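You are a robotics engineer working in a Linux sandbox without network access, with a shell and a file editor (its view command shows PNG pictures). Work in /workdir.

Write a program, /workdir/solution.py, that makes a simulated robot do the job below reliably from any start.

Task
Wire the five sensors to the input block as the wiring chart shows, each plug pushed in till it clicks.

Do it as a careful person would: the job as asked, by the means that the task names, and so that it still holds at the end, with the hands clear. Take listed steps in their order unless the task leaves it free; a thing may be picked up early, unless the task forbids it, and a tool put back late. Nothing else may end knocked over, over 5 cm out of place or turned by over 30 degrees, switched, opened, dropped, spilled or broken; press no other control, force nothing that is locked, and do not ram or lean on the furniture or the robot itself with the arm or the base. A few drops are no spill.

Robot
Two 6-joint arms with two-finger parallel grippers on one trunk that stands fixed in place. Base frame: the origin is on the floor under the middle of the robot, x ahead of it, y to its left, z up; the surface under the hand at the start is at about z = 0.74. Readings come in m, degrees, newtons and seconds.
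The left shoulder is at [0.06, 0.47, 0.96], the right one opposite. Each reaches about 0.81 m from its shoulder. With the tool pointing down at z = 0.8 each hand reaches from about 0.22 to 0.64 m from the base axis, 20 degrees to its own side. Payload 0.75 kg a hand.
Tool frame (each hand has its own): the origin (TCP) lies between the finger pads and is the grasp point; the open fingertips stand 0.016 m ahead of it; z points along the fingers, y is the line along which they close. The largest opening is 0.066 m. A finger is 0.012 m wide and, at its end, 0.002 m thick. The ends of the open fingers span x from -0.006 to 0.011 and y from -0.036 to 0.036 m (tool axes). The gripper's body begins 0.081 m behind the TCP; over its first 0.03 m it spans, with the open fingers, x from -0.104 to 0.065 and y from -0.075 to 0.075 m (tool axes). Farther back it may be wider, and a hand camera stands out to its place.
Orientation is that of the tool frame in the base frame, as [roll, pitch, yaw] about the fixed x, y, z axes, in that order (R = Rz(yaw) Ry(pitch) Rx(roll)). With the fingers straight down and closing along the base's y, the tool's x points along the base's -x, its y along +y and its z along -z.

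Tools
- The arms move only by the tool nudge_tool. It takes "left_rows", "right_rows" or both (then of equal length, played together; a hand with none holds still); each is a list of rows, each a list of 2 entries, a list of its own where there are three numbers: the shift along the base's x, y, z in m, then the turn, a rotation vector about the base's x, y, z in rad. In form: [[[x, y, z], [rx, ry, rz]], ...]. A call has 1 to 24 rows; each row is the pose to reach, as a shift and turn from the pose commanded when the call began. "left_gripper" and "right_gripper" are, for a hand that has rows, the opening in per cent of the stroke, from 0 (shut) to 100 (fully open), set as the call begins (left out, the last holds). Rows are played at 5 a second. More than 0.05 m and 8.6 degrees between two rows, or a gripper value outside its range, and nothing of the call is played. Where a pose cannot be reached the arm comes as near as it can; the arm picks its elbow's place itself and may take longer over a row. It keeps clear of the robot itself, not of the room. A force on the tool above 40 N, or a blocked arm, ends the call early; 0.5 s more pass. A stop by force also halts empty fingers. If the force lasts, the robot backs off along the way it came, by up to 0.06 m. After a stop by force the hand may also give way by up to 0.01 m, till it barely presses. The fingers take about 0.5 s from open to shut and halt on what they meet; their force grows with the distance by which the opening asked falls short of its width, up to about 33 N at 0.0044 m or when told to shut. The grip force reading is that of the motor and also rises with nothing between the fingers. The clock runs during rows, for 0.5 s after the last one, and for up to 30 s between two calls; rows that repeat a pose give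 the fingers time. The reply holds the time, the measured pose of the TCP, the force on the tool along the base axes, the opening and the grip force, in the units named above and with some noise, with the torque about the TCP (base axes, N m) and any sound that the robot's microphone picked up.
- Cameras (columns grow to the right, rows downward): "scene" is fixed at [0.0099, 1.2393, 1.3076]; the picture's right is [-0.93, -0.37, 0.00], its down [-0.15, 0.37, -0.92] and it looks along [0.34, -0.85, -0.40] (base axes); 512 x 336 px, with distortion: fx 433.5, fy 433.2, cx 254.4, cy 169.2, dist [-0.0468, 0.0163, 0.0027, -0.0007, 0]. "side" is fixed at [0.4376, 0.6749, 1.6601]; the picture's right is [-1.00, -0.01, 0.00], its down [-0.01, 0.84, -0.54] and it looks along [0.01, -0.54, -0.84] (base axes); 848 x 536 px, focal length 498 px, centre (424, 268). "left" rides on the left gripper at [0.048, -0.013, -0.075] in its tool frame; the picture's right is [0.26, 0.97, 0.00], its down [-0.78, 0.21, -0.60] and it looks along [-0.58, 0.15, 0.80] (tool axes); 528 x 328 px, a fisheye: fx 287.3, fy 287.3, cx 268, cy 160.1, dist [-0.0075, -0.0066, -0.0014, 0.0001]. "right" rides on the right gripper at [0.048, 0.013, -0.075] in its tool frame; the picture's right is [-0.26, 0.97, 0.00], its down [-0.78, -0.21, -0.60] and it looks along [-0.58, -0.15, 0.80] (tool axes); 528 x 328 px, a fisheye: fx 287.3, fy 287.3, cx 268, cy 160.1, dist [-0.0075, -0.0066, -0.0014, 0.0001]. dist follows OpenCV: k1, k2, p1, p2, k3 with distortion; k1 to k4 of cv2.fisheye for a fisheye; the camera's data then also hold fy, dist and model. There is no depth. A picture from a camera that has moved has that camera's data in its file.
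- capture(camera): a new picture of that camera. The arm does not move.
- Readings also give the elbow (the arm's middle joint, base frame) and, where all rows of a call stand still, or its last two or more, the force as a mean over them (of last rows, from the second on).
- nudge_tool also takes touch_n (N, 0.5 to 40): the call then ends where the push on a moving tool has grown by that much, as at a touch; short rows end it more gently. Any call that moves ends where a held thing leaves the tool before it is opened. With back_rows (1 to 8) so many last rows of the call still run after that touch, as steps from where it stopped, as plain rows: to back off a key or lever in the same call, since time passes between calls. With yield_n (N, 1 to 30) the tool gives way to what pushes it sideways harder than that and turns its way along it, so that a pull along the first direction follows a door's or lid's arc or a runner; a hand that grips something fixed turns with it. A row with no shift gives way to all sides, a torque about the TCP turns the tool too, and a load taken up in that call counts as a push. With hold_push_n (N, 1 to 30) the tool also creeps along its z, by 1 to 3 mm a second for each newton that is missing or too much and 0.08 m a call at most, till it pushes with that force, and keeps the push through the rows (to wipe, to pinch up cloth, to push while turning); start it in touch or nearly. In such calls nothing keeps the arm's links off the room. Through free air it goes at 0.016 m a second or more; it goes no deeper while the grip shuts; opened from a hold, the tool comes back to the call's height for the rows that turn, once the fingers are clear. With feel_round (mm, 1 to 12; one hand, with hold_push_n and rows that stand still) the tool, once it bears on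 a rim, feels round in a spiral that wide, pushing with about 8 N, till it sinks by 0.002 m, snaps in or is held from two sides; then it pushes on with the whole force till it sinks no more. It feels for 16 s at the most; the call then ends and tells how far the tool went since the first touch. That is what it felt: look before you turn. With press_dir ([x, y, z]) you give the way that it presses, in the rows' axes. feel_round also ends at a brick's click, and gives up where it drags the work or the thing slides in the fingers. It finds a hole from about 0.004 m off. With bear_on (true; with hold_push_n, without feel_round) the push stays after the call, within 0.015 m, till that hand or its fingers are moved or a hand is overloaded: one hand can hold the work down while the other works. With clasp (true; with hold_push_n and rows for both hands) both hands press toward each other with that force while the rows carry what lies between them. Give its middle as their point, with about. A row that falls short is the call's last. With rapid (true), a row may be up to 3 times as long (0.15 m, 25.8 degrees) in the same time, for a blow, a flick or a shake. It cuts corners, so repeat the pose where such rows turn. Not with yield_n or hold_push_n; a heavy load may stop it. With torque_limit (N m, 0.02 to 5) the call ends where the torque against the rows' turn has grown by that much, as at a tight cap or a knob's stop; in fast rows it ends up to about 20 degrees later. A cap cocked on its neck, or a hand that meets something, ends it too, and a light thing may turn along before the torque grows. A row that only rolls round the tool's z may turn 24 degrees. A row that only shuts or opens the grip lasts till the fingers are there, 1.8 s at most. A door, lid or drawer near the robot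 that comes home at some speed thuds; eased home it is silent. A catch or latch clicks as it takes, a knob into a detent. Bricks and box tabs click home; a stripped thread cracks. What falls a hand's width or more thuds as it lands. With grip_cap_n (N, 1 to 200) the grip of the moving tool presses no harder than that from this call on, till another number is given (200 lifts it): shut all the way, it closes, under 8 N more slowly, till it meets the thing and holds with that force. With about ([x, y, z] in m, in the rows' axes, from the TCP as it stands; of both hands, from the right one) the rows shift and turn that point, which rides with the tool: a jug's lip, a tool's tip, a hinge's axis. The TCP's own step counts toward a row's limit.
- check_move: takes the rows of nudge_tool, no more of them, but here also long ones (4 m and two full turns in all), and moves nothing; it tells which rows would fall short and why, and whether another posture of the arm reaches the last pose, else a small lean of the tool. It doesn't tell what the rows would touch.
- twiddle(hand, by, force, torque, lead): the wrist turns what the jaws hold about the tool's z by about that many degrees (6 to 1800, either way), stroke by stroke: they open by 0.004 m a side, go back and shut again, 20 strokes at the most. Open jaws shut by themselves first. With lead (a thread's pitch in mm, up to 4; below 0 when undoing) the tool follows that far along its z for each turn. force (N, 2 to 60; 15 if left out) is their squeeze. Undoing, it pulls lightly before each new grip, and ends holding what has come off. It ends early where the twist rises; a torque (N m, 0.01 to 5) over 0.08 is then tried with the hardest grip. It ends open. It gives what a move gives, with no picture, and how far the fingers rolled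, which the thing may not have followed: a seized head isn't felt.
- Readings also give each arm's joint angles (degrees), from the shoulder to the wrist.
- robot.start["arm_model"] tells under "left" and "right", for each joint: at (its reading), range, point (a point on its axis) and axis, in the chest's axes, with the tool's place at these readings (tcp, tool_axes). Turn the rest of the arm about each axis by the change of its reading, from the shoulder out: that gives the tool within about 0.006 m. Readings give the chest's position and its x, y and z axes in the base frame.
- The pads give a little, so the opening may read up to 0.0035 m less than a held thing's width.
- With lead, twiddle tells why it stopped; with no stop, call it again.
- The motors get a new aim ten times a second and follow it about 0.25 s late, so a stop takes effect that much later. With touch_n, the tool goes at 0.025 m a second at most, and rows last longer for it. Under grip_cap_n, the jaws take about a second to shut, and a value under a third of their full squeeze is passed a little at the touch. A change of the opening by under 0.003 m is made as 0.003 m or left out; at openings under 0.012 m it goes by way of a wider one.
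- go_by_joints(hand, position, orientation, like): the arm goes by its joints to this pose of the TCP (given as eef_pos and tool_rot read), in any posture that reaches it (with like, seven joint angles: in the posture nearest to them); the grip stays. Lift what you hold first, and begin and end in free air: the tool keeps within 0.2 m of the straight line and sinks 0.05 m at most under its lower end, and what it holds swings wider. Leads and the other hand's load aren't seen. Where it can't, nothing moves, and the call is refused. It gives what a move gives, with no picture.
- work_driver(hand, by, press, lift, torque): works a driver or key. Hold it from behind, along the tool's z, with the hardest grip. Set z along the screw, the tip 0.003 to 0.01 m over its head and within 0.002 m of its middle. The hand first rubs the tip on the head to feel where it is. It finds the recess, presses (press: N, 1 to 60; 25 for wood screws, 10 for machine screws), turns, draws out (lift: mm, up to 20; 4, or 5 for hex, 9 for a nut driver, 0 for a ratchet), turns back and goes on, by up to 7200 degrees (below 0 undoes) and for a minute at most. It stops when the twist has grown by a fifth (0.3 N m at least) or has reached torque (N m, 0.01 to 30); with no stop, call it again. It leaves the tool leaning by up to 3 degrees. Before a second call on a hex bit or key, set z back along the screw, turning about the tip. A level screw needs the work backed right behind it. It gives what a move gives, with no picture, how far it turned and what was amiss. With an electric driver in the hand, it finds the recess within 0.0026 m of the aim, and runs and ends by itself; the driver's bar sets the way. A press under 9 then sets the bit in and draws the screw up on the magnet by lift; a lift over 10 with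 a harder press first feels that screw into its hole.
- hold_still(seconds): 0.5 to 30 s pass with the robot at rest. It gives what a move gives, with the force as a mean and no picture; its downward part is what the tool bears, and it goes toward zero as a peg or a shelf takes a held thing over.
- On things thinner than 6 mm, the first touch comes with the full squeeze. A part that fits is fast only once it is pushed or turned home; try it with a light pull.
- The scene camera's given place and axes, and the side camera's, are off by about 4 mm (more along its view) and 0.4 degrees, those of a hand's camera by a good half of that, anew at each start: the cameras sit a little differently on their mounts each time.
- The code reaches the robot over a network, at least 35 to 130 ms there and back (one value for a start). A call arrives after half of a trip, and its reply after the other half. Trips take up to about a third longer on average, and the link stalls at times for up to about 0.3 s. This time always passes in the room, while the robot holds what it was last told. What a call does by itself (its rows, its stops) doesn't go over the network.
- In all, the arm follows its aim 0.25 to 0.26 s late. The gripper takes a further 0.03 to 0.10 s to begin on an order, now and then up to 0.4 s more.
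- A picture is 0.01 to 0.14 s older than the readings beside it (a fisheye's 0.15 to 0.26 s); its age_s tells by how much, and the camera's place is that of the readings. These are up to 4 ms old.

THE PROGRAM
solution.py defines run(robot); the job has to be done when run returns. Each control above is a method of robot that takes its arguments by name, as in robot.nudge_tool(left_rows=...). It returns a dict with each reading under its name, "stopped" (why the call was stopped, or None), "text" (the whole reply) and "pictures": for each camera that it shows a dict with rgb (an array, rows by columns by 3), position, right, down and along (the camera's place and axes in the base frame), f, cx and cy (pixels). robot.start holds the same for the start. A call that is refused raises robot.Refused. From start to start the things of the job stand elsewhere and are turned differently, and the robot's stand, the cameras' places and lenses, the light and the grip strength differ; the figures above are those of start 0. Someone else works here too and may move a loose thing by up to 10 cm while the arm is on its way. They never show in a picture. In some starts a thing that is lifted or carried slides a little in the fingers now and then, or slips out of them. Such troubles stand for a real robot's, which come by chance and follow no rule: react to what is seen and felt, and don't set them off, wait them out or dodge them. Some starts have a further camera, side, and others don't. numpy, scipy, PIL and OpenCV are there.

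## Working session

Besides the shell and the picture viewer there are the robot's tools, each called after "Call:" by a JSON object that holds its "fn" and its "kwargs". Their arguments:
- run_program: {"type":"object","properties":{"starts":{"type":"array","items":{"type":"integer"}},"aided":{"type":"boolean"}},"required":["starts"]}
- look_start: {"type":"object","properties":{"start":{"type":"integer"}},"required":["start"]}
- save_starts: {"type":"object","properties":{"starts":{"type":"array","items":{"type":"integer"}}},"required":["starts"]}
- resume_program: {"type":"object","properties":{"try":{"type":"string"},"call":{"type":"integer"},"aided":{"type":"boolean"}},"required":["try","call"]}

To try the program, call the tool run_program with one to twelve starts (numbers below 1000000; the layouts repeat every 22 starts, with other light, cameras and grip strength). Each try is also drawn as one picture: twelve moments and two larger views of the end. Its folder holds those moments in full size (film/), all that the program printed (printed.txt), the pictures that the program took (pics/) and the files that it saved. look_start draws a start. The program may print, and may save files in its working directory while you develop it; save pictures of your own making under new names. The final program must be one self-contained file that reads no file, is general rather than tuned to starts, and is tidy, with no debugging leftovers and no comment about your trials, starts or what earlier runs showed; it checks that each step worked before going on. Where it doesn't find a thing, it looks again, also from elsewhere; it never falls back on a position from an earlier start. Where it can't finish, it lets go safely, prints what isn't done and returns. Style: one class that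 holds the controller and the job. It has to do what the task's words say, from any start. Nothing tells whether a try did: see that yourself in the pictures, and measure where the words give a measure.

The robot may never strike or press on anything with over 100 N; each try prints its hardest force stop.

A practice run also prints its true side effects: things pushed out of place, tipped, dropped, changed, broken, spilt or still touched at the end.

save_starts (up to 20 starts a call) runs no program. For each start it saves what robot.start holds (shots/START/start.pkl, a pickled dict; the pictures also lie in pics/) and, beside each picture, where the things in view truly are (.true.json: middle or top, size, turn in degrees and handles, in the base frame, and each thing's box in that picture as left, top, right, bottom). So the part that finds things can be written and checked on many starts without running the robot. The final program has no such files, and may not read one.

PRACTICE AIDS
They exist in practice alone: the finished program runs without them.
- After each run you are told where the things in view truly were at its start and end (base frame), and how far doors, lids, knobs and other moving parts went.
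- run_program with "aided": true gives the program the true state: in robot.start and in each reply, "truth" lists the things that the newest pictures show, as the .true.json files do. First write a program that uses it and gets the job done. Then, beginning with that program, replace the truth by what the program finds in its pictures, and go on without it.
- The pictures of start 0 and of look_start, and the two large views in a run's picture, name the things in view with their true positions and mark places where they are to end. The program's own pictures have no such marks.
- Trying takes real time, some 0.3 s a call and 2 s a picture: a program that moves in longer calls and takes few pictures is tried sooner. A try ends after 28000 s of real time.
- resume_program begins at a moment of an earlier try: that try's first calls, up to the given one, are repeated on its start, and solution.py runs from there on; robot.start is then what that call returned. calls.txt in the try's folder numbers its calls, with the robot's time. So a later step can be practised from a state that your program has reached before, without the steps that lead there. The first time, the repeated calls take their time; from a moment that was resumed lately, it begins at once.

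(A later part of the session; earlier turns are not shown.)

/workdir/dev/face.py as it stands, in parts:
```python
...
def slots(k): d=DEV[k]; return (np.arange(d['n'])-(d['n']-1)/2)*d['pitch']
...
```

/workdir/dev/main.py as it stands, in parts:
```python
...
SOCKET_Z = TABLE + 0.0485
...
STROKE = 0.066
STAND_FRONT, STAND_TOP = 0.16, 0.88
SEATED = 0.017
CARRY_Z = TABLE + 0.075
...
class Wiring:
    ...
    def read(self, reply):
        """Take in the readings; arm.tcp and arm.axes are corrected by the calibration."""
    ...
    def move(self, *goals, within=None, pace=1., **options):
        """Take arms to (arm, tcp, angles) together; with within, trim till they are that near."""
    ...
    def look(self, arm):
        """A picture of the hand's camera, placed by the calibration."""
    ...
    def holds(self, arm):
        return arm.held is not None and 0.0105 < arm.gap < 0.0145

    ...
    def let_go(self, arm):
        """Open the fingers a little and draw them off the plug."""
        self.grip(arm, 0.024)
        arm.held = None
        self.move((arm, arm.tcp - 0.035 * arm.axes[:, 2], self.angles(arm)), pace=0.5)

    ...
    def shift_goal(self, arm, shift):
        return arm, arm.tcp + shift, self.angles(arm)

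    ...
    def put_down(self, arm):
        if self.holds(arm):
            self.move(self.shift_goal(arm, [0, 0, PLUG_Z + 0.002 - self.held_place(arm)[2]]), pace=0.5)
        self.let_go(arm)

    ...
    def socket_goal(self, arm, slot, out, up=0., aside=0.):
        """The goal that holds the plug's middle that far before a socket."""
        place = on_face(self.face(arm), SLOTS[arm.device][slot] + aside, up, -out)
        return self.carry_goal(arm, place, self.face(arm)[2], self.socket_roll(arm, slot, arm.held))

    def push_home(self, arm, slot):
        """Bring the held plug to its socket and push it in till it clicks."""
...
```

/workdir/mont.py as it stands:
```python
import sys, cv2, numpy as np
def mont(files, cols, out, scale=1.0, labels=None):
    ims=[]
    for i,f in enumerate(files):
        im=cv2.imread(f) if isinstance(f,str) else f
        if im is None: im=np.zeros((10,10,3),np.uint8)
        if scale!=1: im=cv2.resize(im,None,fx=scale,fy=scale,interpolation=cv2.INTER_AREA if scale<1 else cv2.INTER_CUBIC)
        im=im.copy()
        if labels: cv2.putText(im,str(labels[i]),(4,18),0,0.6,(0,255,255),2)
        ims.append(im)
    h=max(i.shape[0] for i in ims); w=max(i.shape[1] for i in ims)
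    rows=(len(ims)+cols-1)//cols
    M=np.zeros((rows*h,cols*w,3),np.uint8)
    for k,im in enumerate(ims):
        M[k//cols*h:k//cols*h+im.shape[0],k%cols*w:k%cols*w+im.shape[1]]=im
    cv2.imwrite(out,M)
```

```bash
cd /workdir; sed -n 480,960p dev/main.py
```

```text
                      mount=np.zeros(3), twist=np.zeros(3), free=None, studied=[], plugs=[], filled=[], held=None)

    def read(self, reply):
        """Take in the readings; arm.tcp and arm.axes are corrected by the calibration."""
        self.reply = reply
        for arm in self.arms:
            coarse = np.radians(reply[arm.name + '_joint angles'])[JOINTS]
            axes = Rotation.from_euler('xyz', reply[arm.name + '_tool_rot'], degrees=True).as_matrix()
            fine = inverse(arm.model, np.array(reply[arm.name + '_eef_pos']), axes, coarse)
            arm.q = fine if fine is not None and np.abs(fine - coarse).max() < DEG else coarse
            arm.tcp, arm.axes, _ = forward(arm.model, arm.q + arm.offset)
            arm.gap = reply[arm.name + '_finger_gap']

    def angles(self, arm, tcp=None, angles=None):
        """Yaw, tilt and roll, with the yaw taken within the range of the last joint."""
        tcp, angles = (arm.tcp, angles_of(arm.axes)) if tcp is None else (tcp, np.array(angles, float))
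        out = tcp - arm.model.points[0]
        neutral = np.arctan2(out[1], out[0])
        angles[0] = neutral + wrap(angles[0] - neutral)
        return angles

    def steps_to(self, arm, tcp, angles, pace):
        turn = self.angles(arm, tcp, angles) - self.angles(arm)
        return int(np.ceil(max(np.linalg.norm(tcp - arm.tcp) / 0.03, np.linalg.norm(turn) / (6 * DEG), 0.01) / pace))

    def path(self, arm, tcp, angles, count):
        """Joint readings along the straight way to a pose, or None if the arm cannot follow it."""
        start, end = self.angles(arm), self.angles(arm, tcp, angles)
        q, way = arm.q + arm.offset, []
        for part in np.arange(1, count + 1) / count:
            q = inverse(arm.model, arm.tcp + part * (tcp - arm.tcp), attitude(*(start + part * (end - start))), q)
            if q is None:
                return None
            way.append(q - arm.offset)
        return way

    def nudge(self, ways, **options):
        """Play joint paths as rows, leading each joint by the slack that its friction takes up."""
        rows, before = {}, {}
        for arm, way in ways:
            origin, axes, _ = forward(arm.model, arm.q + arm.lag)
            q, lag, sense, rows[arm.name + '_rows'] = arm.q, arm.lag, np.zeros(6), []
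            for goal in way:
                band = np.maximum(DEAD_BAND, np.abs(arm.lag)) if len(way) < 4 else DEAD_BAND
                lag, q = np.clip(lag + 10 * (goal - q), -band, band), goal
                tcp, turned, _ = forward(arm.model, q + lag)
                rows[arm.name + '_rows'].append([(tcp - origin).tolist(), turn_between(axes, turned).tolist()])
            before[arm.name] = (arm.q, q, lag, np.abs(np.array(way) - arm.q).max(0))
        self.read(self.robot.nudge_tool(**rows, **options))
        for arm, _ in ways:
            was, goal, lag, travel = before[arm.name]
            moved = (np.abs(arm.q - was) > 0.12 * DEG) | (travel > 2 * DEG)
            arm.lag = np.where(moved, np.clip(lag, -DEAD_BAND, DEAD_BAND),
                               np.clip(goal + lag - arm.q, -2 * DEAD_BAND, 2 * DEAD_BAND))
            if self.reply['stopped']:
                arm.lag = np.zeros(6)
        return not self.reply['stopped']

    def move(self, *goals, within=None, pace=1., **options):
        """Take arms to (arm, tcp, angles) together; with within, trim till they are that near."""
        for _ in range(4 if within else 1):
            count = max(self.steps_to(*goal, pace) for goal in goals)
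            ways = [(goal[0], self.path(*goal, count)) for goal in goals]
            if any(way is None for _, way in ways):
                return False
            if count > 22:
                return (self.nudge([(arm, way[:20]) for arm, way in ways], **options)
                        and self.move(*goals, within=within, pace=pace, **options))
            if not self.nudge([(arm, way + way[-1:] * 2) for arm, way in ways], **options):
                return False
            goals = [goal for goal in goals if np.linalg.norm(goal[1] - goal[0].tcp) > (within or 1)]
            options = {key: value for key, value in options.items() if not key.endswith('_gripper')}
            if not goals:
                break
        return True

    # ------------------------------------------------------------ looking and calibrating

    def look(self, arm):
        """A picture of the hand's camera, placed by the calibration."""
        picture = self.robot.capture(camera=arm.name)['pictures'][arm.name]
        tcp, axes, _ = forward(arm.model, arm.q)
        seen_axes = square_up([picture['right'], picture['down'], picture['along']]).T
        view = Record(rgb=picture['rgb'].astype(np.float32), f=picture['f'], free=arm.free, q=arm.q,
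                      centre=np.array([picture['cx'], picture['cy']]), lens=np.r_[picture['dist'][::-1], 1],
                      seat=axes.T @ (picture['position'] - tcp), seat_axes=axes.T @ seen_axes)
        return self.place_view(arm, view, arm.offset, arm.twist)

    @staticmethod
    def place_view(arm, view, offset, twist):
        tcp, axes, _ = forward(arm.model, view.q + offset)
        view.place, view.axes = tcp + axes @ (view.seat + arm.mount), axes @ view.seat_axes @ spin(twist)
        return view

    def learn_fingers(self, arm, views):
        """Find what the open fingers hide, and from their outline how the camera sits on the hand."""
        light = cv2.GaussianBlur(np.max([view.rgb.max(-1) for view in views], 0), (0, 0), 0.7)
        dark = light < 0.42 * np.median(light[:70, 200:330])
        _, parts, stats, _ = cv2.connectedComponentsWithStats(cv2.erode((~dark).astype(np.uint8), np.ones((5, 5))))
        between = binary_fill_holes(parts == 1 + stats[1:, cv2.CC_STAT_AREA].argmax())
        arm.free = cv2.erode(between.astype(np.uint8), np.ones((3, 3)))
        edge = cv2.GaussianBlur(distance_transform_edt(~dark) - distance_transform_edt(dark), (0, 0), 1)
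        camera = Record(**{**vars(views[0]), 'place': views[0].seat, 'axes': views[0].seat_axes})
        outline = finger_outline(arm.side)
        misfit = lambda mount: np.r_[map_coordinates(edge, project(camera, outline - mount).T[::-1], order=1,
                                                     mode='nearest'), mount / 0.003]
        for loss in ('soft_l1', 'cauchy'):
            arm.mount = least_squares(misfit, arm.mount, loss=loss, x_scale=1e-3).x
        for view in views:
            view.free = arm.free
            self.place_view(arm, view, arm.offset, arm.twist)

    def adjust(self, arm):
        """Fit the joints' reading errors and the device's place to all marks seen. Gives the misfit in pixels."""
        spread = np.array([0.3, 0.6, 0.6, 2.5, 2.5, 2.5, 0.2, 0.2, 0.2]) * DEG

        def misfit(x):
            errors = [project(self.place_view(arm, view, x[:6], x[6:9]), on_face(x[9:], *view.marks.T[:3]))
                      - view.marks[:, 3:] for view in arm.studied]
            return np.r_[np.concatenate(errors).ravel() / 0.5, x[:9] / spread]

        x = least_squares(misfit, np.r_[arm.offset, arm.twist, self.face(arm)], loss='soft_l1', x_scale=0.01).x
        arm.offset, arm.twist, self.faces[arm.device] = x[:6], x[6:9], x[9:]
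        self.read(self.reply)
        return 0.5 * np.median(np.abs(misfit(x)))

    def study(self, arm, view, reach):
        """Add a picture of the arm's device to its calibration."""
        arm.studied.append(view)
        for reach in (reach, 0.006):
            view.marks = face_marks(view, arm.device, self.face(arm), reach)
            error = self.adjust(arm)
        print(arm.name, len(view.marks), round(error, 2), self.face(arm).round(4), np.degrees(arm.offset).round(2))

    def face_goal(self, arm, u, distance, height, yaw):
        """A goal from which the camera faces the point u of the arm's device."""
        yaw = self.face(arm)[2] + yaw * DEG
        tcp = on_face(self.face(arm), u, height) - distance * heading(yaw)
        return self.first_free((arm, tcp, (yaw, tilt * DEG, -arm.side * roll * DEG))
                               for tilt, roll in ((9, 0), (12, 12), (15, 24), (20, 36)))

    def find_devices(self):
        """Find the sensor rail and the input block, and calibrate each arm on its device."""
        views = {arm.name: [] for arm in self.arms}
        for x, spread, tilt in ((0.38, 0.27, -25), (0.33, 0.27, 5), (0.31, 0.2, 28)):
            self.move(*[(arm, np.array([x, 0.06 + arm.side * spread, 1.0]), (0, tilt * DEG, 0)) for arm in self.arms],
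                      left_gripper=100, right_gripper=100)
            for arm in self.arms:
                views[arm.name].append(self.look(arm))
        for arm in self.arms:
            self.learn_fingers(arm, views[arm.name])
            self.locate_device(arm, views[arm.name][1:])
        for shot in ((0, 0.20, 0.13, 0), (0, 0.16, 0.10, 30), (0, 0.16, 0.10, -30), (0, 0.12, 0.07, 0),
                     (0.07, 0.08, 0.045, 0), (-0.07, 0.08, 0.045, 0)):
            goals = [goal for goal in (self.face_goal(arm, *shot) for arm in self.arms) if goal]
            if goals and self.move(*goals):
                for arm, _, _ in goals:
                    self.study(arm, self.look(arm), 0.012 if len(arm.studied) > 1 else 0.018)
        for arm in self.arms:
            if sum(len(view.marks) for view in arm.studied) < 15 or self.adjust(arm) > 0.8:
                raise RuntimeError(f'the sockets of the {arm.device} could not be measured')

    def locate_device(self, arm, views):
        for y, tilt in ((0.34, 25), (0.12, 25), (0.25, 38), (0.42, 15), (None, None)):
            score, face = max((find_face(view, arm.device, view.place[1]) for view in views), key=lambda f: f[0])
            print(arm.name, arm.mount.round(4), score, face)
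            if score > 0.58:
                self.faces[arm.device] = face
                return
            if y is not None:
                self.move((arm, np.array([0.3, 0.06 + arm.side * y, 1.0]), (0, tilt * DEG, 0)))
                views = [self.look(arm)]
        raise RuntimeError(f'the {arm.device} was not found')

    def study_chart(self):
        """Read from the chart which input each sensor goes to."""
        arm, front = self.left, self.faces['rail'][0]
        digits = block_digits(self.right.studied, self.faces['block'])
        self.move(self.rest(self.left), self.rest(self.right))
        for back, aside, z, tilt in ((0.18, 0.03, 1.08, 18), (0.13, 0.08, 1.1, 12), (0.25, -0.03, 1.04, 26)):
            views = []
            for yaw in (10, -10, -30):
                if self.move((arm, np.array([front - back, self.middle() + aside, z]), (yaw * DEG, tilt * DEG, 0))):
                    views.append(self.look(arm))
            score, foot = find_chart(views) if views else (0, None)
            inputs = read_chart(views, foot, digits) if score > 0.5 else None
            if inputs is not None:
                self.chart = foot
                self.move(self.rest(arm))
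                return inputs
        raise RuntimeError('the wiring chart could not be read')

    # ------------------------------------------------------------ places

    def face(self, arm):
        return self.faces[arm.device]

    def middle(self):
        return (self.faces['rail'][1] + self.faces['block'][1]) / 2

    def rest(self, arm):
        return arm, np.array([min(self.face(arm)[0] - 0.17, 0.38), self.middle() + arm.side * 0.3, 0.98]), (0, 0, 0)

    def clear(self, tcp, angles, opening, margin=0.004):
        """Whether the gripper keeps off the devices, the chart and the robot's stand in this pose."""
        points = tcp + hand_points(opening) @ attitude(*angles).T
        margin = np.where(np.arange(len(points)) < 16, margin / 4, margin)
        height = points[:, 2] - TABLE

        def local(face):
            out = points[:, :2] - face[:2]
            return np.abs(out @ heading(face[2] - np.pi / 2)[:2]), out @ heading(face[2])[:2]

        hit = (points[:, 0] < STAND_FRONT) & (points[:, 2] < STAND_TOP)
        for kind, face in self.faces.items():
            u, w = local(face)
            for half, front, back, top in BOXES[kind]:
                hit |= (u < half + margin) & (w > front - margin) & (w < back + margin) & (height < top + margin)
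        if self.chart is not None:
            u, w = local(self.chart)
            hit |= (u < 0.23) & (height < 0.28) & (w > height * np.tan(CHART_LEAN) - 0.015)
        return not hit.any()

    def reachable(self, arm, tcp, angles):
        """Whether the arm has this pose with its elbow and wrist well bent."""
        model = arm.model
        wrist = tcp + attitude(*angles) @ model.axes.T @ (model.points[4] - model.tcp)
        span = np.linalg.norm(model.points[[1, 4]] - model.points[2], axis=1).sum()
        if not 0.2 < np.linalg.norm(wrist - model.points[1]) < span - 0.016:
            return False
        home = Record(model=model, q=model.q, offset=0, tcp=model.tcp, axes=model.axes)
        way = self.path(home, tcp, angles, 5)
        return way is not None and way[-1][4] > 15 * DEG

    def first_free(self, goals, opening=STROKE):
        """The first of these goals that is in reach and clear of everything."""
        return next((goal for goal in goals if self.clear(*goal[1:], opening) and self.reachable(*goal)), None)

    def travel(self, goal, opening=None):
        """Go to a goal high enough to pass over plugs, leads and devices."""
        arm, tcp, angles = goal
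        options = {} if opening is None else {arm.name + '_gripper': 100 * opening / STROKE}
        start, end = self.angles(arm), self.angles(*goal)
        for rise in (0, 0.04, 0.09):
            level = max(min(arm.tcp[2], tcp[2]), TABLE + 0.08) + rise
            corners = [np.r_[point[:2], max(point[2], level)] for point in (arm.tcp, tcp)]
            if all(self.clear(corners[0] + part * (corners[1] - corners[0]), start + part * (end - start),
                              max(arm.gap, opening or 0)) for part in np.linspace(0.05, 0.95, 12)):
                break
        if corners[0][2] > arm.tcp[2] + 0.004:
            self.move((arm, corners[0], start))
        if corners[1][2] > tcp[2] + 0.004:
            self.move((arm, corners[1], end), **options)
        if self.move(goal, **options):
            return True
        return not self.reply['stopped'] and self.move(self.rest(arm)) and self.move(goal, **options)

    # ------------------------------------------------------------ finding plugs

    def gaze(self, arm, target, yaw, distance):
        """A goal from which the camera looks down on a point of the table, with the camera's top towards yaw."""
        sight = np.array([-0.42, 0.14 * arm.side, 0.9]) * distance
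        seat = np.array([0.048, -0.013 * arm.side, -0.075])
        leans = sorted(product((-22, -35, -8, 8), (0, 12, -12, 24, -24)), key=lambda a: abs(a[0] + 22) + abs(a[1]))
        leans = [(yaw, tilt * DEG, roll * DEG) for tilt, roll in leans]
        return self.first_free((arm, target - attitude(*angles) @ (seat + sight), angles) for angles in leans)

    def plugs_in(self, arm, view, centre, reach):
        """The loose plugs that a picture shows."""
        plugs = find_plugs(top_view(view, self.faces, centre, reach))
        for other in self.arms:
            taken = [on_face(self.face(other), SLOTS[other.device][slot], 0, -SEATED) for slot in other.filled]
            taken += [self.held_place(other)] if other.held else []
            for place in taken:
                image = view.place + (place - view.place) * (PLUG_Z - view.place[2]) / (place[2] - view.place[2])
                plugs = [plug for plug in plugs if np.linalg.norm(plug.place - image) > 0.016]
        return plugs

    def survey(self, arms, wanted):
        """Find the loose plugs on the side of each arm, from more places while some are missing."""
        found = {arm.name: [] for arm in arms}
        for index, (back, out) in enumerate(((0.16, 0.30), (0.06, 0.33), (0.10, 0.16), (0.14, 0.44), (0.24, 0.22))):
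            goals = []
            for arm in arms:
                if index < 2 or len(found[arm.name]) < wanted:
                    target = np.array([self.face(arm)[0] - back, self.middle() + arm.side * out, PLUG_Z])
                    goals += [(goal, target) for goal in [self.gaze(arm, target, arm.side * 90 * DEG, 0.36)] if goal]
            for goal, target in goals:
                arm = goal[0]
                if self.travel(goal, STROKE):
                    plugs = self.plugs_in(arm, self.look(arm), target, (0.17, 0.22))
                    own = [plug for plug in plugs if arm.side * (plug.place[1] - self.middle()) > -0.03]
                    found[arm.name] = distinct(found[arm.name] + own)
        for arm in arms:
            arm.plugs = found[arm.name]
            print('survey', arm.name, [(*p.place[:2].round(3).tolist(), round(p.yaw / DEG), round(p.score, 2)) for p in arm.plugs])

    def look_closely(self, arm, plug):
        """The same plug as seen from close above, or None if it is not there any more."""
        goal = self.gaze(arm, plug.place, plug.yaw, 0.22) or self.gaze(arm, plug.place, arm.side * 90 * DEG, 0.25)
        if not goal or not self.travel(goal, STROKE):
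            return None
        plugs = self.plugs_in(arm, self.look(arm), plug.place, (0.07, 0.07))
        return next((seen for seen in plugs if np.linalg.norm(seen.place - plug.place) < 0.009), None)

    # ------------------------------------------------------------ taking plugs

    def plan_grasp(self, arm, plug, tilt):
        """The cheapest way to take a plug, if possible with the hand tilted as its socket needs."""
        cost, along, opening, shift = finger_room(plug)
        point = plug.place + along * heading(plug.yaw) + shift * heading(plug.yaw + np.pi / 2)
        leans = product({tilt, 10 * DEG, -10 * DEG, -28 * DEG}, np.array([0, 6, -6, 12, -12, 18, -18, 24, -24]) * DEG)
        price = lambda lean: (lean[0] != tilt) * (1 + 0.1 * abs(lean[0] - tilt)) + (abs(lean[1]) / (16 * DEG)) ** 2
        for lean in sorted(leans, key=price):
            angles = (plug.yaw, *lean)
            for width in (opening, min(opening, 0.019)):
                axes = attitude(*angles)
                depth = (PLUG_Z - TABLE + ((hand_points(width)[:8] - TIP) @ axes.T)[:, 2].min()) / -axes[2, 2]
                tcp = point - axes @ (TIP - [0, 0, depth])
                if (depth > 0.0012 and self.clear(tcp, angles, width) and self.reachable(arm, tcp, angles)
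                        and self.reachable(arm, tcp + [0, 0, 0.07], angles)):
                    return Record(cost=cost + price(lean), tcp=tcp, angles=angles, opening=width)
        return Record(cost=np.inf)

    def grip(self, arm, opening):
        self.nudge([(arm, [arm.q] * 2)], **{arm.name + '_gripper': 100 * opening / STROKE})

    def holds(self, arm):
        return arm.held is not None and 0.0105 < arm.gap < 0.0145

    def held_place(self, arm):
        return arm.tcp + arm.axes @ arm.held.place

    def pick(self, arm, plug, tilt, limit):
        """Take a plug by its body with the fingertips on the table, if that costs less than limit."""
        plug = self.look_closely(arm, plug)
        plan = self.plan_grasp(arm, plug, tilt) if plug else Record(cost=np.inf)
        print('pick', arm.name, plug and (plug.place.round(4), round(plug.yaw / DEG), round(plug.score, 2)), vars(plan))
        if plan.cost >= limit or not self.travel((arm, plan.tcp + [0, 0, 0.07], plan.angles), plan.opening):
            return False
        for rise, pace in ((0.032, 0.7), (0.016, 0.3), (-0.003, 0.25)):
            self.move((arm, plan.tcp + [0, 0, rise], plan.angles), pace=pace)
        lowest = (arm.tcp + hand_points(plan.opening)[:8] @ arm.axes.T)[:, 2].min()
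        self.grip(arm, 0)
        place = arm.axes.T @ (np.r_[plug.place[:2], min(lowest, TABLE + 0.002) + PLUG_Z - TABLE] - arm.tcp)
        arm.held = Record(place=place * [1, 0, 1], tilt=self.angles(arm)[1])
        print('  lowest', round(lowest - TABLE, 4), 'gap', arm.gap, 'place', place.round(4))
        if self.holds(arm):
            return True
        self.let_go(arm)
        return False

    def let_go(self, arm):
        """Open the fingers a little and draw them off the plug."""
        self.grip(arm, 0.024)
        arm.held = None
        self.move((arm, arm.tcp - 0.035 * arm.axes[:, 2], self.angles(arm)), pace=0.5)

    def carry_goal(self, arm, place, yaw, roll):
        """The goal that puts the held plug, level, at a place."""
        angles = (yaw, arm.held.tilt, roll)
        return arm, place - attitude(*angles) @ arm.held.place, angles

    def shift_goal(self, arm, shift):
        return arm, arm.tcp + shift, self.angles(arm)

    def find_partner(self, arm, other, wanted):
        """Draw the held plug outward and see which plug on the other side follows it."""
        before = other.plugs
        place = self.held_place(arm)
        aside = np.clip(self.face(arm)[0] - 0.08 - place[0], -0.015, 0)
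        self.move(self.shift_goal(arm, [0, 0, PLUG_Z + 0.016 - place[2]]), pace=0.5)
        self.move(self.shift_goal(arm, [aside, arm.side * TUG, 0]), pace=0.4)
        self.survey([other], wanted)
        gone = lambda plug, plugs: all(np.linalg.norm(plug.place - p.place) > 0.005 for p in plugs)
        pairs = [(new.place - old.place, new) for new in other.plugs if gone(new, before)
                 for old in before if gone(old, other.plugs)]
        pairs = [(arm.side * shift[1], new) for shift, new in pairs if np.linalg.norm(shift) < 1.35 * TUG]
        pairs.sort(key=lambda pair: -pair[0])
        print('tug', [(round(a, 4), round(np.linalg.norm(b.place - self.held_place(arm)), 3)) for a, b in pairs])
        if not pairs or pairs[0][0] < 0.5 * TUG:
            return None
        rivals = [shift for shift, new in pairs if new is not pairs[0][1]]
        return pairs[0][1] if max(rivals, default=0) < 0.65 * pairs[0][0] else None

    def take_lead(self, slots, wanted):
        """Get the two plugs of one lead into the two hands."""
        tilts = {arm.name: self.socket_tilt(arm, slots[arm.name]) for arm in self.arms}
        for attempt in range(6):
            self.survey(self.arms, wanted)
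            offers = [(self.plan_grasp(arm, plug, tilts[arm.name]).cost + 8 * (self.face(arm)[0] - plug.place[0])
                       + 4 * (1 - plug.score), arm, plug) for arm in self.arms for plug in arm.plugs]
            if not offers:
                continue
            _, arm, plug = min(offers, key=lambda offer: offer[0])
            other = self.arms[arm is self.left]
            if not self.pick(arm, plug, tilts[arm.name], 9):
                continue
            for tug in range(6):
                partner = self.find_partner(arm, other, wanted)
                if not self.holds(arm):
                    break
                limit = 1.5 + tug
                if (partner and self.plan_grasp(other, partner, tilts[other.name]).cost < limit
                        and self.pick(other, partner, tilts[other.name], limit + 0.7)):
                    return
            self.put_down(arm)
        raise RuntimeError('no lead could be taken by both ends')

    def put_down(self, arm):
        if self.holds(arm):
            self.move(self.shift_goal(arm, [0, 0, PLUG_Z + 0.002 - self.held_place(arm)[2]]), pace=0.5)
        self.let_go(arm)

    # ------------------------------------------------------------ plugging in

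    def socket_roll(self, arm, slot, held):
        """The least roll with which a plug held that way can be pushed into a socket, or None."""
        holder, face = Record(held=held), self.face(arm)
        for roll in -arm.side * np.arange(0, 46, 5) * DEG:
            _, tcp, angles = self.carry_goal(holder, on_face(face, SLOTS[arm.device][slot], 0, -SEATED), face[2], roll)
            if self.clear(tcp, angles, 0.024, 0.002) and self.reachable(arm, tcp + 0.008 * heading(face[2]), angles):
                return roll
        return None

    def socket_tilt(self, arm, slot):
        """The tilt with which the arm should take the plug for a socket."""
        for tilt in np.arange(10, 46, 5) * DEG:
            place = TIP - [0, 0, 0.006] + 0.004 * attitude(0, tilt, 0)[0]
            roll = self.socket_roll(arm, slot, Record(place=place, tilt=tilt - 1.5 * DEG))
            if roll is not None and abs(roll) < 32 * DEG + 0.3 * tilt:
                return tilt
        raise RuntimeError(f'a socket of the {arm.device} is out of reach')

    def socket_goal(self, arm, slot, out, up=0., aside=0.):
        """The goal that holds the plug's middle that far before a socket."""
        place = on_face(self.face(arm), SLOTS[arm.device][slot] + aside, up, -out)
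        return self.carry_goal(arm, place, self.face(arm)[2], self.socket_roll(arm, slot, arm.held))

    def push_home(self, arm, slot):
        """Bring the held plug to its socket and push it in till it clicks."""
        for out, pace in ((0.048, 0.7), (0.037, 0.3), (0.028, 0.2)):
            self.move(self.socket_goal(arm, slot, out), pace=pace)
        self.look(arm)
        rows = {arm.name + '_rows': [[[0, 0, 0], [0, 0, 0]]] * 4}
        ahead = forward(arm.model, arm.q)[1] @ arm.axes.T @ heading(self.face(arm)[2])
        for force in (18, 26):
            self.read(self.robot.nudge_tool(**rows, hold_push_n=force, feel_round=5, press_dir=ahead.tolist()))
            arm.lag = np.zeros(6)
            print('push', arm.name, slot, self.reply['stopped'], self.reply.get('heard'), [v for k, v in self.reply.items() if 'went' in k],
                  (self.held_place(arm) - on_face(self.face(arm), SLOTS[arm.device][slot], 0)).round(4))
            if 'snap' in str(self.reply.get('heard')):
                return True
        return False

    def wire(self, slots, wanted):
        self.take_lead(slots, wanted)
        self.move(*[self.shift_goal(arm, [min(0, self.face(arm)[0] - 0.045 - self.held_place(arm)[0]), -arm.side * 0.015,
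                                          CARRY_Z - self.held_place(arm)[2]]) for arm in self.arms], pace=0.6)
        self.move(*[self.socket_goal(arm, slots[arm.name], 0.05, CARRY_Z - SOCKET_Z) for arm in self.arms], pace=0.8)
        for arm in self.arms:
            if not self.push_home(arm, slots[arm.name]):
                raise RuntimeError('no click')
            arm.filled.append(slots[arm.name])
            self.look(arm)
            self.let_go(arm)

    def work(self):
        self.find_devices()
        inputs = self.study_chart()
        for done, sensor in enumerate(np.argsort(inputs)):
            print('=====', list(SENSORS)[sensor], inputs[sensor] + 1)
            self.wire({'left': sensor, 'right': inputs[sensor]}, len(SENSORS) - done)
        for arm in self.arms:
            self.travel(self.rest(arm), STROKE)


def run(robot):
    Wiring(robot).work()
```

```bash
cd /workdir; cat dev/rec.py; cat dev/tr.py; cat show.py; grep -v "   move" runs/010_start2/log.txt | sed 's/np.float64//g; s/array//g' | cut -c1-260; nproc
```

```text
"""Record / replay wrappers for development."""
import pickle, numpy as np, cv2, glob, traceback, time
def slim(r):
    r=dict(r); r['pictures']={c:dict(p,rgb=cv2.imencode('.png',p['rgb'])[1]) for c,p in (r.get('pictures') or {}).items()}; return r
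class Rec:
    def __init__(s,robot): s.robot=robot; s.start=robot.start; s.Refused=robot.Refused; s.log=[]
    def __getattr__(s,name):
        def call(**kw):
            try: r=getattr(s.robot,name)(**kw)
            except s.Refused as e:
                s.log.append((name,kw,str(e))); print('REFUSED',name,e); raise
            s.log.append((name,kw,slim(r))); return r
        return call
    def save(s,extra=None): pickle.dump(dict(start=slim(s.start),log=s.log,extra=extra),open('rec.pkl','wb'))
class End(BaseException): pass
class Replay:
    class Refused(Exception): pass
    def __init__(s,run,stop=None):
        s.run=run; d=pickle.load(open(run+'/rec.pkl','rb')); s.start=d['start']; s.log=d['log']; s.extra=d['extra']; s.i=0; s.stop=stop or len(s.log)
    def __getattr__(s,name):
        def call(**kw):
            while s.i<s.stop and s.log[s.i][0]!=name:
                if name!='capture': return s.last
                s.i+=1
            if s.i>=s.stop: raise End()
            n,k,r=s.log[s.i]; s.i+=1
            if isinstance(r,str): raise s.Refused(r)
            r=dict(r); r['pictures']={c:dict(p,rgb=cv2.imdecode(p['rgb'],1)) for c,p in r['pictures'].items()}
            if name!='capture': s.last=r
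            return r
        return call

def load(run):
    "recorded run -> dict with views (Records with rgb, free)"
    from types import SimpleNamespace as R
    if not run.startswith('runs'): run=sorted(glob.glob('runs/'+(run if '_' in run else '*_start'+run)))[-1]
    d=pickle.load(open(run+'/rec.pkl','rb')); d['run']=run; d['arms']={a['name']:R(**a) for a in d['extra']['arms']}; d['views']=[]
    for i,n,v in d['extra']['views']:
        r=d['log'][i-1][2]
        d['views'].append(R(call=i,arm=n,truth=r.get('truth'),rgb=cv2.imdecode(r['pictures'][n]['rgb'],1).astype(np.float32),free=d['arms'][n].free,**v))
    return d
"tr.py run a b : calls a..b with hand poses and the nearest true plug in the tool frame"
import sys; sys.path.insert(0,'dev'); sys.path.insert(0,'.')
from main import *; import rec
d=rec.load(sys.argv[1]); a,b=int(sys.argv[2]),int(sys.argv[3]); hs=sys.argv[4:] or ['left','right']
last=[r for n,k,r in d["log"][:a] if n!="capture"][-1]
for i in range(a,min(b,len(d['log']))+1):
    n,k,r=d['log'][i-1]
    if isinstance(r,str): print(i,n,r); continue
    out=[]
    for h in hs:
        if n=='capture':
            if k['camera']==h and r.get('truth'):
                t=[t for t in r['truth'] if t['name']=='sensor plug']; p=last[h+'_eef_pos']
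                t=min(t,key=lambda t:np.linalg.norm(np.array(t['centre'])-p)); out.append(f"cap {h} plug {t['centre']} yaw {t['yaw']} tilt {t['tilt']}")
        elif h+'_rows' in k: out.append(f"{h} {r[h+'_eef_pos']} {r[h+'_tool_rot']} F{r[h+'_ft_force']} gap {r[h+'_finger_gap']}")
    if n!='capture': last=r
    if out: print(i,*out,(r.get('stopped') or '')[:70],r.get('heard',''))
import sys; sys.path.insert(0,'dev')
import rec,numpy as np
from mont import mont
# show.py run:call,call,a-b ...  [c=cols] [s=scale] [z=crop]
ims=[];lab=[];cols=3;sc=1;crop=0
for a in sys.argv[1:]:
    if a.startswith('c='): cols=int(a[2:]); continue
    if a.startswith('s='): sc=float(a[2:]); continue
    if a.startswith('z='): crop=1; continue
    run,sel=a.split(':'); d=rec.load(run)
    for t in sel.split(','):
        lo,hi=(t.split('-')+[t])[:2]
        for v in d['views']:
            if int(lo)<=v.call<=int(hi): ims.append(v.rgb[::-1,::-1,::-1].astype(np.uint8)); lab.append(f'{run}:{v.call}{v.arm[0]}')
if crop: ims=[i[90:,150:380] for i in ims]
mont(ims,cols,'v/a.png',sc,lab)
[9] left [ 0.0029  0.0012 -0.0027] 0.847455620765686 [ 0.53693917  0.34051526 -0.13962634]
[9] right [ 0.0021 -0.0002  0.0002] 0.7725414037704468 [ 0.51546779 -0.12538565  0.        ]
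[11] left 8 0.2 [ 0.5113  0.3309 -0.0843] [0.   0.1  0.1  2.38 0.98 0.27]
[12] right 10 0.07 [ 0.521  -0.114  -0.0243] [-0.    0.19  0.09 -0.28 -1.68  0.16]
[14] left 8 0.19 [ 0.5115  0.3285 -0.0495] [0.   0.13 0.02 3.32 0.94 0.51]
[15] right 9 0.11 [ 0.5224 -0.1082 -0.0165] [-0.    0.28  0.1  -0.2  -2.31 -0.7 ]
[17] left 7 0.24 [ 0.5093  0.3347 -0.022 ] [ 0.   -0.17  0.28  3.24  1.12  2.23]
[18] right 10 0.12 [ 0.5219 -0.1054 -0.0037] [-0.    0.49 -0.46  0.03 -1.75 -1.38]
[20] left 6 0.3 [ 0.5093  0.334  -0.0237] [ 0.   -0.01  0.18  3.31  1.18  2.07]
[21] right 6 0.12 [ 0.5213 -0.105  -0.0019] [ 0.    0.51 -0.63  0.12 -1.53 -1.53]
[23] left 3 0.29 [ 0.5092  0.3335 -0.0233] [ 0.   -0.08  0.31  3.35  1.05  1.95]
[24] right 4 0.13 [ 0.5214 -0.1048  0.001 ] [-0.    0.52 -0.61  0.13 -1.58 -1.64]
[26] left 4 0.29 [ 0.5065  0.3356 -0.0154] [ 0.   -0.39  0.97  3.31  0.69  2.4 ]
[27] right 6 0.14 [ 0.5214 -0.1051  0.0012] [-0.    0.46 -0.49  0.12 -1.66 -1.61]
[34] [0.93 0.94 0.93 0.94 0.93] [0.26 0.39 0.28 0.23 0.23] [0 1 2 3 4]
[35] ===== AIR 1
[43] survey left [(0.372, 0.458, 92, (0.92)), (0.329, 0.514, 93, (0.92)), (0.292, 0.459, 91, (0.91)), (0.272, 0.318, 88, (0.91)), (0.35, 0.326, 94, (0.9))]
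[43] survey right [(0.404, -0.334, -87, (0.93)), (0.301, -0.343, -90, (0.92)), (0.359, -0.197, -72, (0.91)), (0.41, -0.201, -88, (0.91)), (0.364, -0.146, -88, (0.89))]
[45] pick right (([ 0.404 , -0.3343,  0.747 ]), -87, (0.92)) {'cost': (0.0), 'tcp': ([ 0.40385702, -0.33210114,  0.75728503]), 'angles': ((-1.5188041369740972), (0.17453292519943295), (0.0)), 'opening': (0.024)}
[50]   lowest -0.0009 gap 0.0125 place [-0.0016  0.0035  0.0106]
[56] survey left [(0.372, 0.458, 92, (0.92)), (0.292, 0.459, 91, (0.92)), (0.329, 0.514, 92, (0.92)), (0.272, 0.318, 87, (0.9)), (0.351, 0.298, 94, (0.89))]
[56] tug [((0.0273), (0.663))]
[58] pick left (([0.3484, 0.2992, 0.747 ]), 94, (0.91)) {'cost': (0.140625), 'tcp': ([0.35017996, 0.29721306, 0.75728503]), 'angles': ((1.6489338203960306), (0.17453292519943295), (0.0)), 'opening': (0.02075)}
[63]   lowest -0.0012 gap 0.0125 place [-0.      0.0023  0.0104]
[70] push left 2 stopped in row 4 (left hand): it sank and bears again, or is held from two sides; the commanded pose is now the measured one snap [[0.0084, -0.0006, 0.0003]] [-0.0142 -0.0005  0.0001]
[78] push right 0 stopped in row 4 (right hand): the force on the tool passed its limit at 40 N (the readings are from after the stop); the commanded pose is now the measured one snap [[0.0084, -0.0001, 0.0001]] [-0.0135  0.0009 -0.001 ]
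[81] ===== BEAM 2
[89] survey left [(0.328, 0.515, 93, (0.92)), (0.292, 0.459, 91, (0.92)), (0.372, 0.458, 92, (0.92)), (0.271, 0.319, 90, (0.91))]
[89] survey right [(0.301, -0.344, -90, (0.92)), (0.411, -0.201, -89, (0.91)), (0.359, -0.198, -73, (0.87)), (0.357, -0.146, -88, (0.82))]
[91] pick right (([ 0.4105, -0.2012,  0.747 ]), -88, (0.9)) {'cost': (0.0), 'tcp': ([ 0.41046676, -0.19904854,  0.75728503]), 'angles': ((-1.5440181261507249), (0.17453292519943295), (0.0)), 'opening': (0.024)}
[96]   lowest -0.0009 gap 0.0126 place [-0.0011  0.0032  0.0106]
[102] survey left [(0.292, 0.459, 91, (0.92)), (0.328, 0.514, 92, (0.92)), (0.373, 0.428, 92, (0.92)), (0.271, 0.319, 90, (0.91))]
[102] tug [((0.0301), (0.661))]
[104] pick left (([0.3699, 0.4289, 0.747 ]), 92, (0.91)) {'cost': (0.0), 'tcp': ([0.36994415, 0.42677452, 0.75728503]), 'angles': ((1.601751157928243), (0.17453292519943295), (0.0)), 'opening': (0.024)}
[109]   lowest -0.001 gap 0.0125 place [-0.0003 -0.0005  0.0105]
[116] push left 0 stopped in row 4 (left hand): it sank and bears again, or is held from two sides; the commanded pose is now the measured one None [[0.0087, 0.0, -0.0008]] [-0.0148 -0.0008 -0.0023]
[117] push left 0 None None [[0.0016, 0.0003, 0.0106]] [-0.0141 -0.0005  0.0083]
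2
```

```bash
cd /workdir; python dev/tr.py 010_start2 100 120 left | cut -c1-260; ls runs/010_start2 runs/010_start2/pics | head -80
```

```text
100 cap left plug [0.5, 0.345, 0.79] yaw -88.0 tilt 91  
101 left [0.4857, 0.4548, 1.0132] [-178.8, -18.3, -92.9] F[-8.3, -1.2, -2.6] gap 0.0659  
102 cap left plug [0.5, 0.345, 0.79] yaw -88.0 tilt 91  
103 left [0.3946, 0.4436, 0.875] [-178.1, -19.2, -93.1] F[3.1, 0.2, 1.0] gap 0.0659  
104 cap left plug [0.379, 0.436, 0.747] yaw 2.0 tilt 90  
105 left [0.3811, 0.4324, 0.8339] [-178.5, 12.1, -93.1] F[-0.4, 1.0, 1.8] gap 0.0244  
106 left [0.3804, 0.4307, 0.7906] [-178.7, 11.6, -93.4] F[1.7, -0.7, 4.1] gap 0.0244  
107 left [0.3816, 0.4293, 0.774] [-179.0, 11.0, -93.1] F[-5.1, 0.8, 2.2] gap 0.0244  
108 left [0.3812, 0.4295, 0.7575] [-178.7, 11.0, -93.2] F[0.7, 0.0, 10.4] gap 0.0244  
109 left [0.3809, 0.4294, 0.7575] [-178.7, 11.1, -93.4] F[0.1, 0.8, 9.0] gap 0.0125  
110 left [0.3822, 0.4181, 0.8257] [-178.8, 11.7, -92.9] F[-0.5, 0.8, -5.5] gap 0.0118  
111 left [0.4635, 0.4424, 0.826] [178.7, 9.8, 174.1] F[-5.7, 0.2, 2.4] gap 0.0116  
112 left [0.4693, 0.4462, 0.8011] [177.2, 11.4, 174.2] F[0.8, 0.8, 3.4] gap 0.0116  
113 left [0.4763, 0.4457, 0.7998] [177.2, 10.9, 173.6] F[-6.7, 0.4, 0.8] gap 0.0116  
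114 left [0.4868, 0.4449, 0.8012] [177.2, 11.0, 173.6] F[-7.2, 0.2, 1.3] gap 0.0116  
115 cap left plug [0.489, 0.449, 0.783] yaw -38.0 tilt 112  
116 left [0.5007, 0.446, 0.7982] [177.8, 6.8, 174.6] F[-2.4, -0.5, 2.3] gap 0.0118 stopped in row 4 (left hand): it sank and bears again, or is held from 
117 left [0.502, 0.4476, 0.8086] [178.2, 2.4, 175.2] F[-22.3, -0.8, -10.7] gap 0.0118  
runs/010_start2:
calls.txt
film
film.png
log.txt
pics
printed.txt
rec.pkl
solution.py

runs/010_start2/pics:
000_left.json
000_left.png
000_right.json
000_right.png
000_scene.json
000_scene.png
000_side.json
000_side.png
002_left.json
002_left.png
003_right.json
003_right.png
005_left.json
005_left.png
006_right.json
006_right.png
009_left.json
009_left.png
010_right.json
010_right.png
012_left.json
012_left.png
013_right.json
013_right.png
016_left.json
016_left.png
017_right.json
017_right.png
019_left.json
019_left.png
020_right.json
020_right.png
023_left.json
023_left.png
024_right.json
024_right.png
026_left.json
026_left.png
027_right.json
027_right.png
029_left.json
029_left.png
031_right.json
031_right.png
035_left.json
035_left.png
037_left.json
037_left.png
039_left.json
039_left.png
043_left.json
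043_left.png
046_right.json
046_right.png
048_left.json
048_left.png
051_right.json
051_right.png
053_right.json
053_right.png
064_left.json
064_left.png
067_left.json
067_left.png
070_left.json
070_left.png
083_left.json
083_left.png
086_left.json
```

```bash
cd /workdir; python show.py 010_start2:69,71,77,79,115 c=3 z=1 s=2.2; cat mont.py
```

```text
import sys, cv2, numpy as np
def mont(files, cols, out, scale=1.0, labels=None):
    ims=[]
    for i,f in enumerate(files):
        im=cv2.imread(f) if isinstance(f,str) else f
        if im is None: im=np.zeros((10,10,3),np.uint8)
        if scale!=1: im=cv2.resize(im,None,fx=scale,fy=scale,interpolation=cv2.INTER_AREA if scale<1 else cv2.INTER_CUBIC)
        im=im.copy()
        if labels: cv2.putText(im,str(labels[i]),(4,18),0,0.6,(0,255,255),2)
        ims.append(im)
    h=max(i.shape[0] for i in ims); w=max(i.shape[1] for i in ims)
    rows=(len(ims)+cols-1)//cols
    M=np.zeros((rows*h,cols*w,3),np.uint8)
    for k,im in enumerate(ims):
        M[k//cols*h:k//cols*h+im.shape[0],k%cols*w:k%cols*w+im.shape[1]]=im
    cv2.imwrite(out,M)
```

View /workdir/v/a.png

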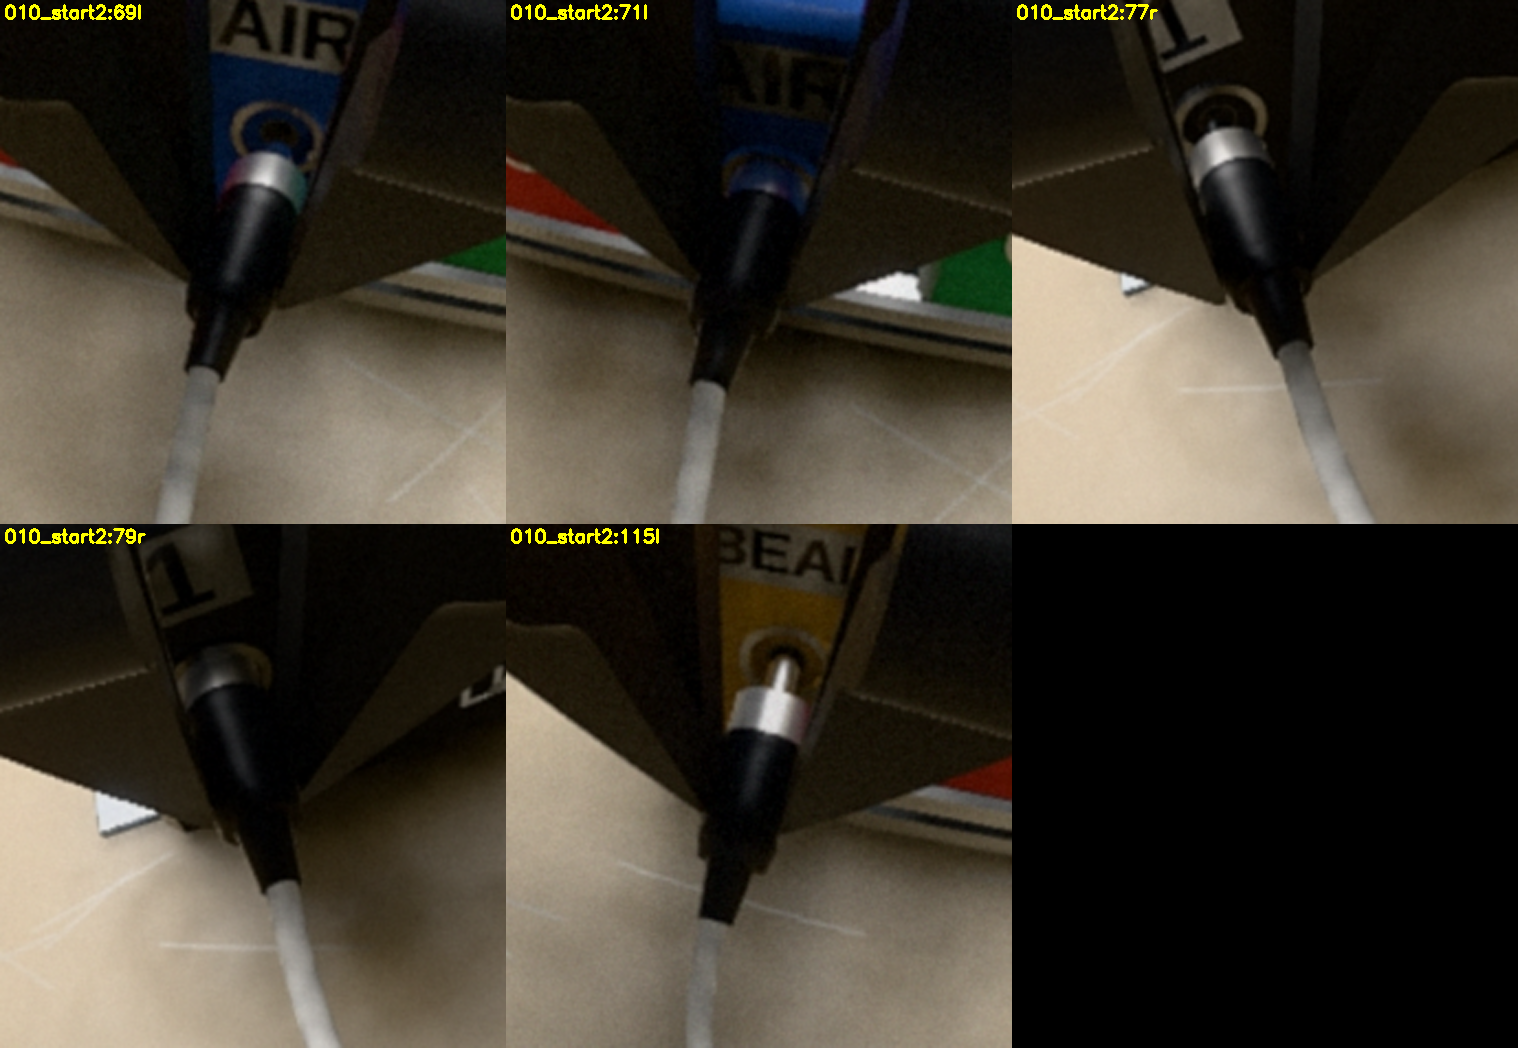

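```bash
cd /workdir; cp dev/main.py dev/main_v1.py
python - <<'E'
s=open('dev/main.py').read()
s=s.replace("STAND_FRONT, STAND_TOP = 0.16, 0.88","STAND_FRONT, STAND_TOP = 0.205, 0.86")
s=s.replace("""        if self.holds(arm):
            return True
        self.let_go(arm)
        return False
""","""        if self.holds(arm):
            self.peek(arm, 'grasp')
            return True
        self.let_go(arm)
        return False

    def peek(self, arm, tag):
        view = self.look(arm)
        view.tag, view.held, view.gap = tag, arm.held, arm.gap
""")
s=s.replace("""        self.look(arm)
        rows = {arm.name""","""        self.peek(arm, 'socket')
        rows = {arm.name""")
s=s.replace("for force in (18, 26):","for force in (16,):")
s=s.replace("""        self.move(*[self.socket_goal(arm, slots[arm.name], 0.05, CARRY_Z - SOCKET_Z) for arm in self.arms], pace=0.8)
        for arm in self.arms:
            if not self.push_home(arm, slots[arm.name]):
                raise RuntimeError('no click')
            arm.filled.append(slots[arm.name])
            self.look(arm)
            self.let_go(arm)
""","""        for arm in self.arms:
            self.peek(arm, 'lifted')
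        self.move(*[self.socket_goal(arm, slots[arm.name], 0.05, CARRY_Z - SOCKET_Z) for arm in self.arms], pace=0.8)
        for arm in self.arms:
            self.peek(arm, 'carried')
        for arm in self.arms:
            if self.holds(arm) and self.push_home(arm, slots[arm.name]):
                arm.filled.append(slots[arm.name])
                self.peek(arm, 'seated')
                self.let_go(arm)
            else:
                print('FAILED', arm.name, arm.gap)
                self.peek(arm, 'failed')
                self.move(self.shift_goal(arm, [-0.08, 0, 0]), pace=0.5)
                self.put_down(arm)
""")
open('dev/main.py','w').write(s)
E
cat > lg.sh <<'E'
#!/bin/bash
# lg.sh run [pattern]
f=$(ls -d runs/*$1* | tail -1)/log.txt
grep -v "   move" $f | sed 's/np.float64//g; s/array//g; s/; the commanded pose is now the measured one//; s/stopped in row [0-9]* (\(left\|right\) hand)://' | sed -E 's/([0-9]\.[0-9]{4})[0-9]+/\1/g' | grep -E "${2:-.}" | cut -c1-${3:-230}
E
chmod +x lg.sh
```

```text
(no output)
```

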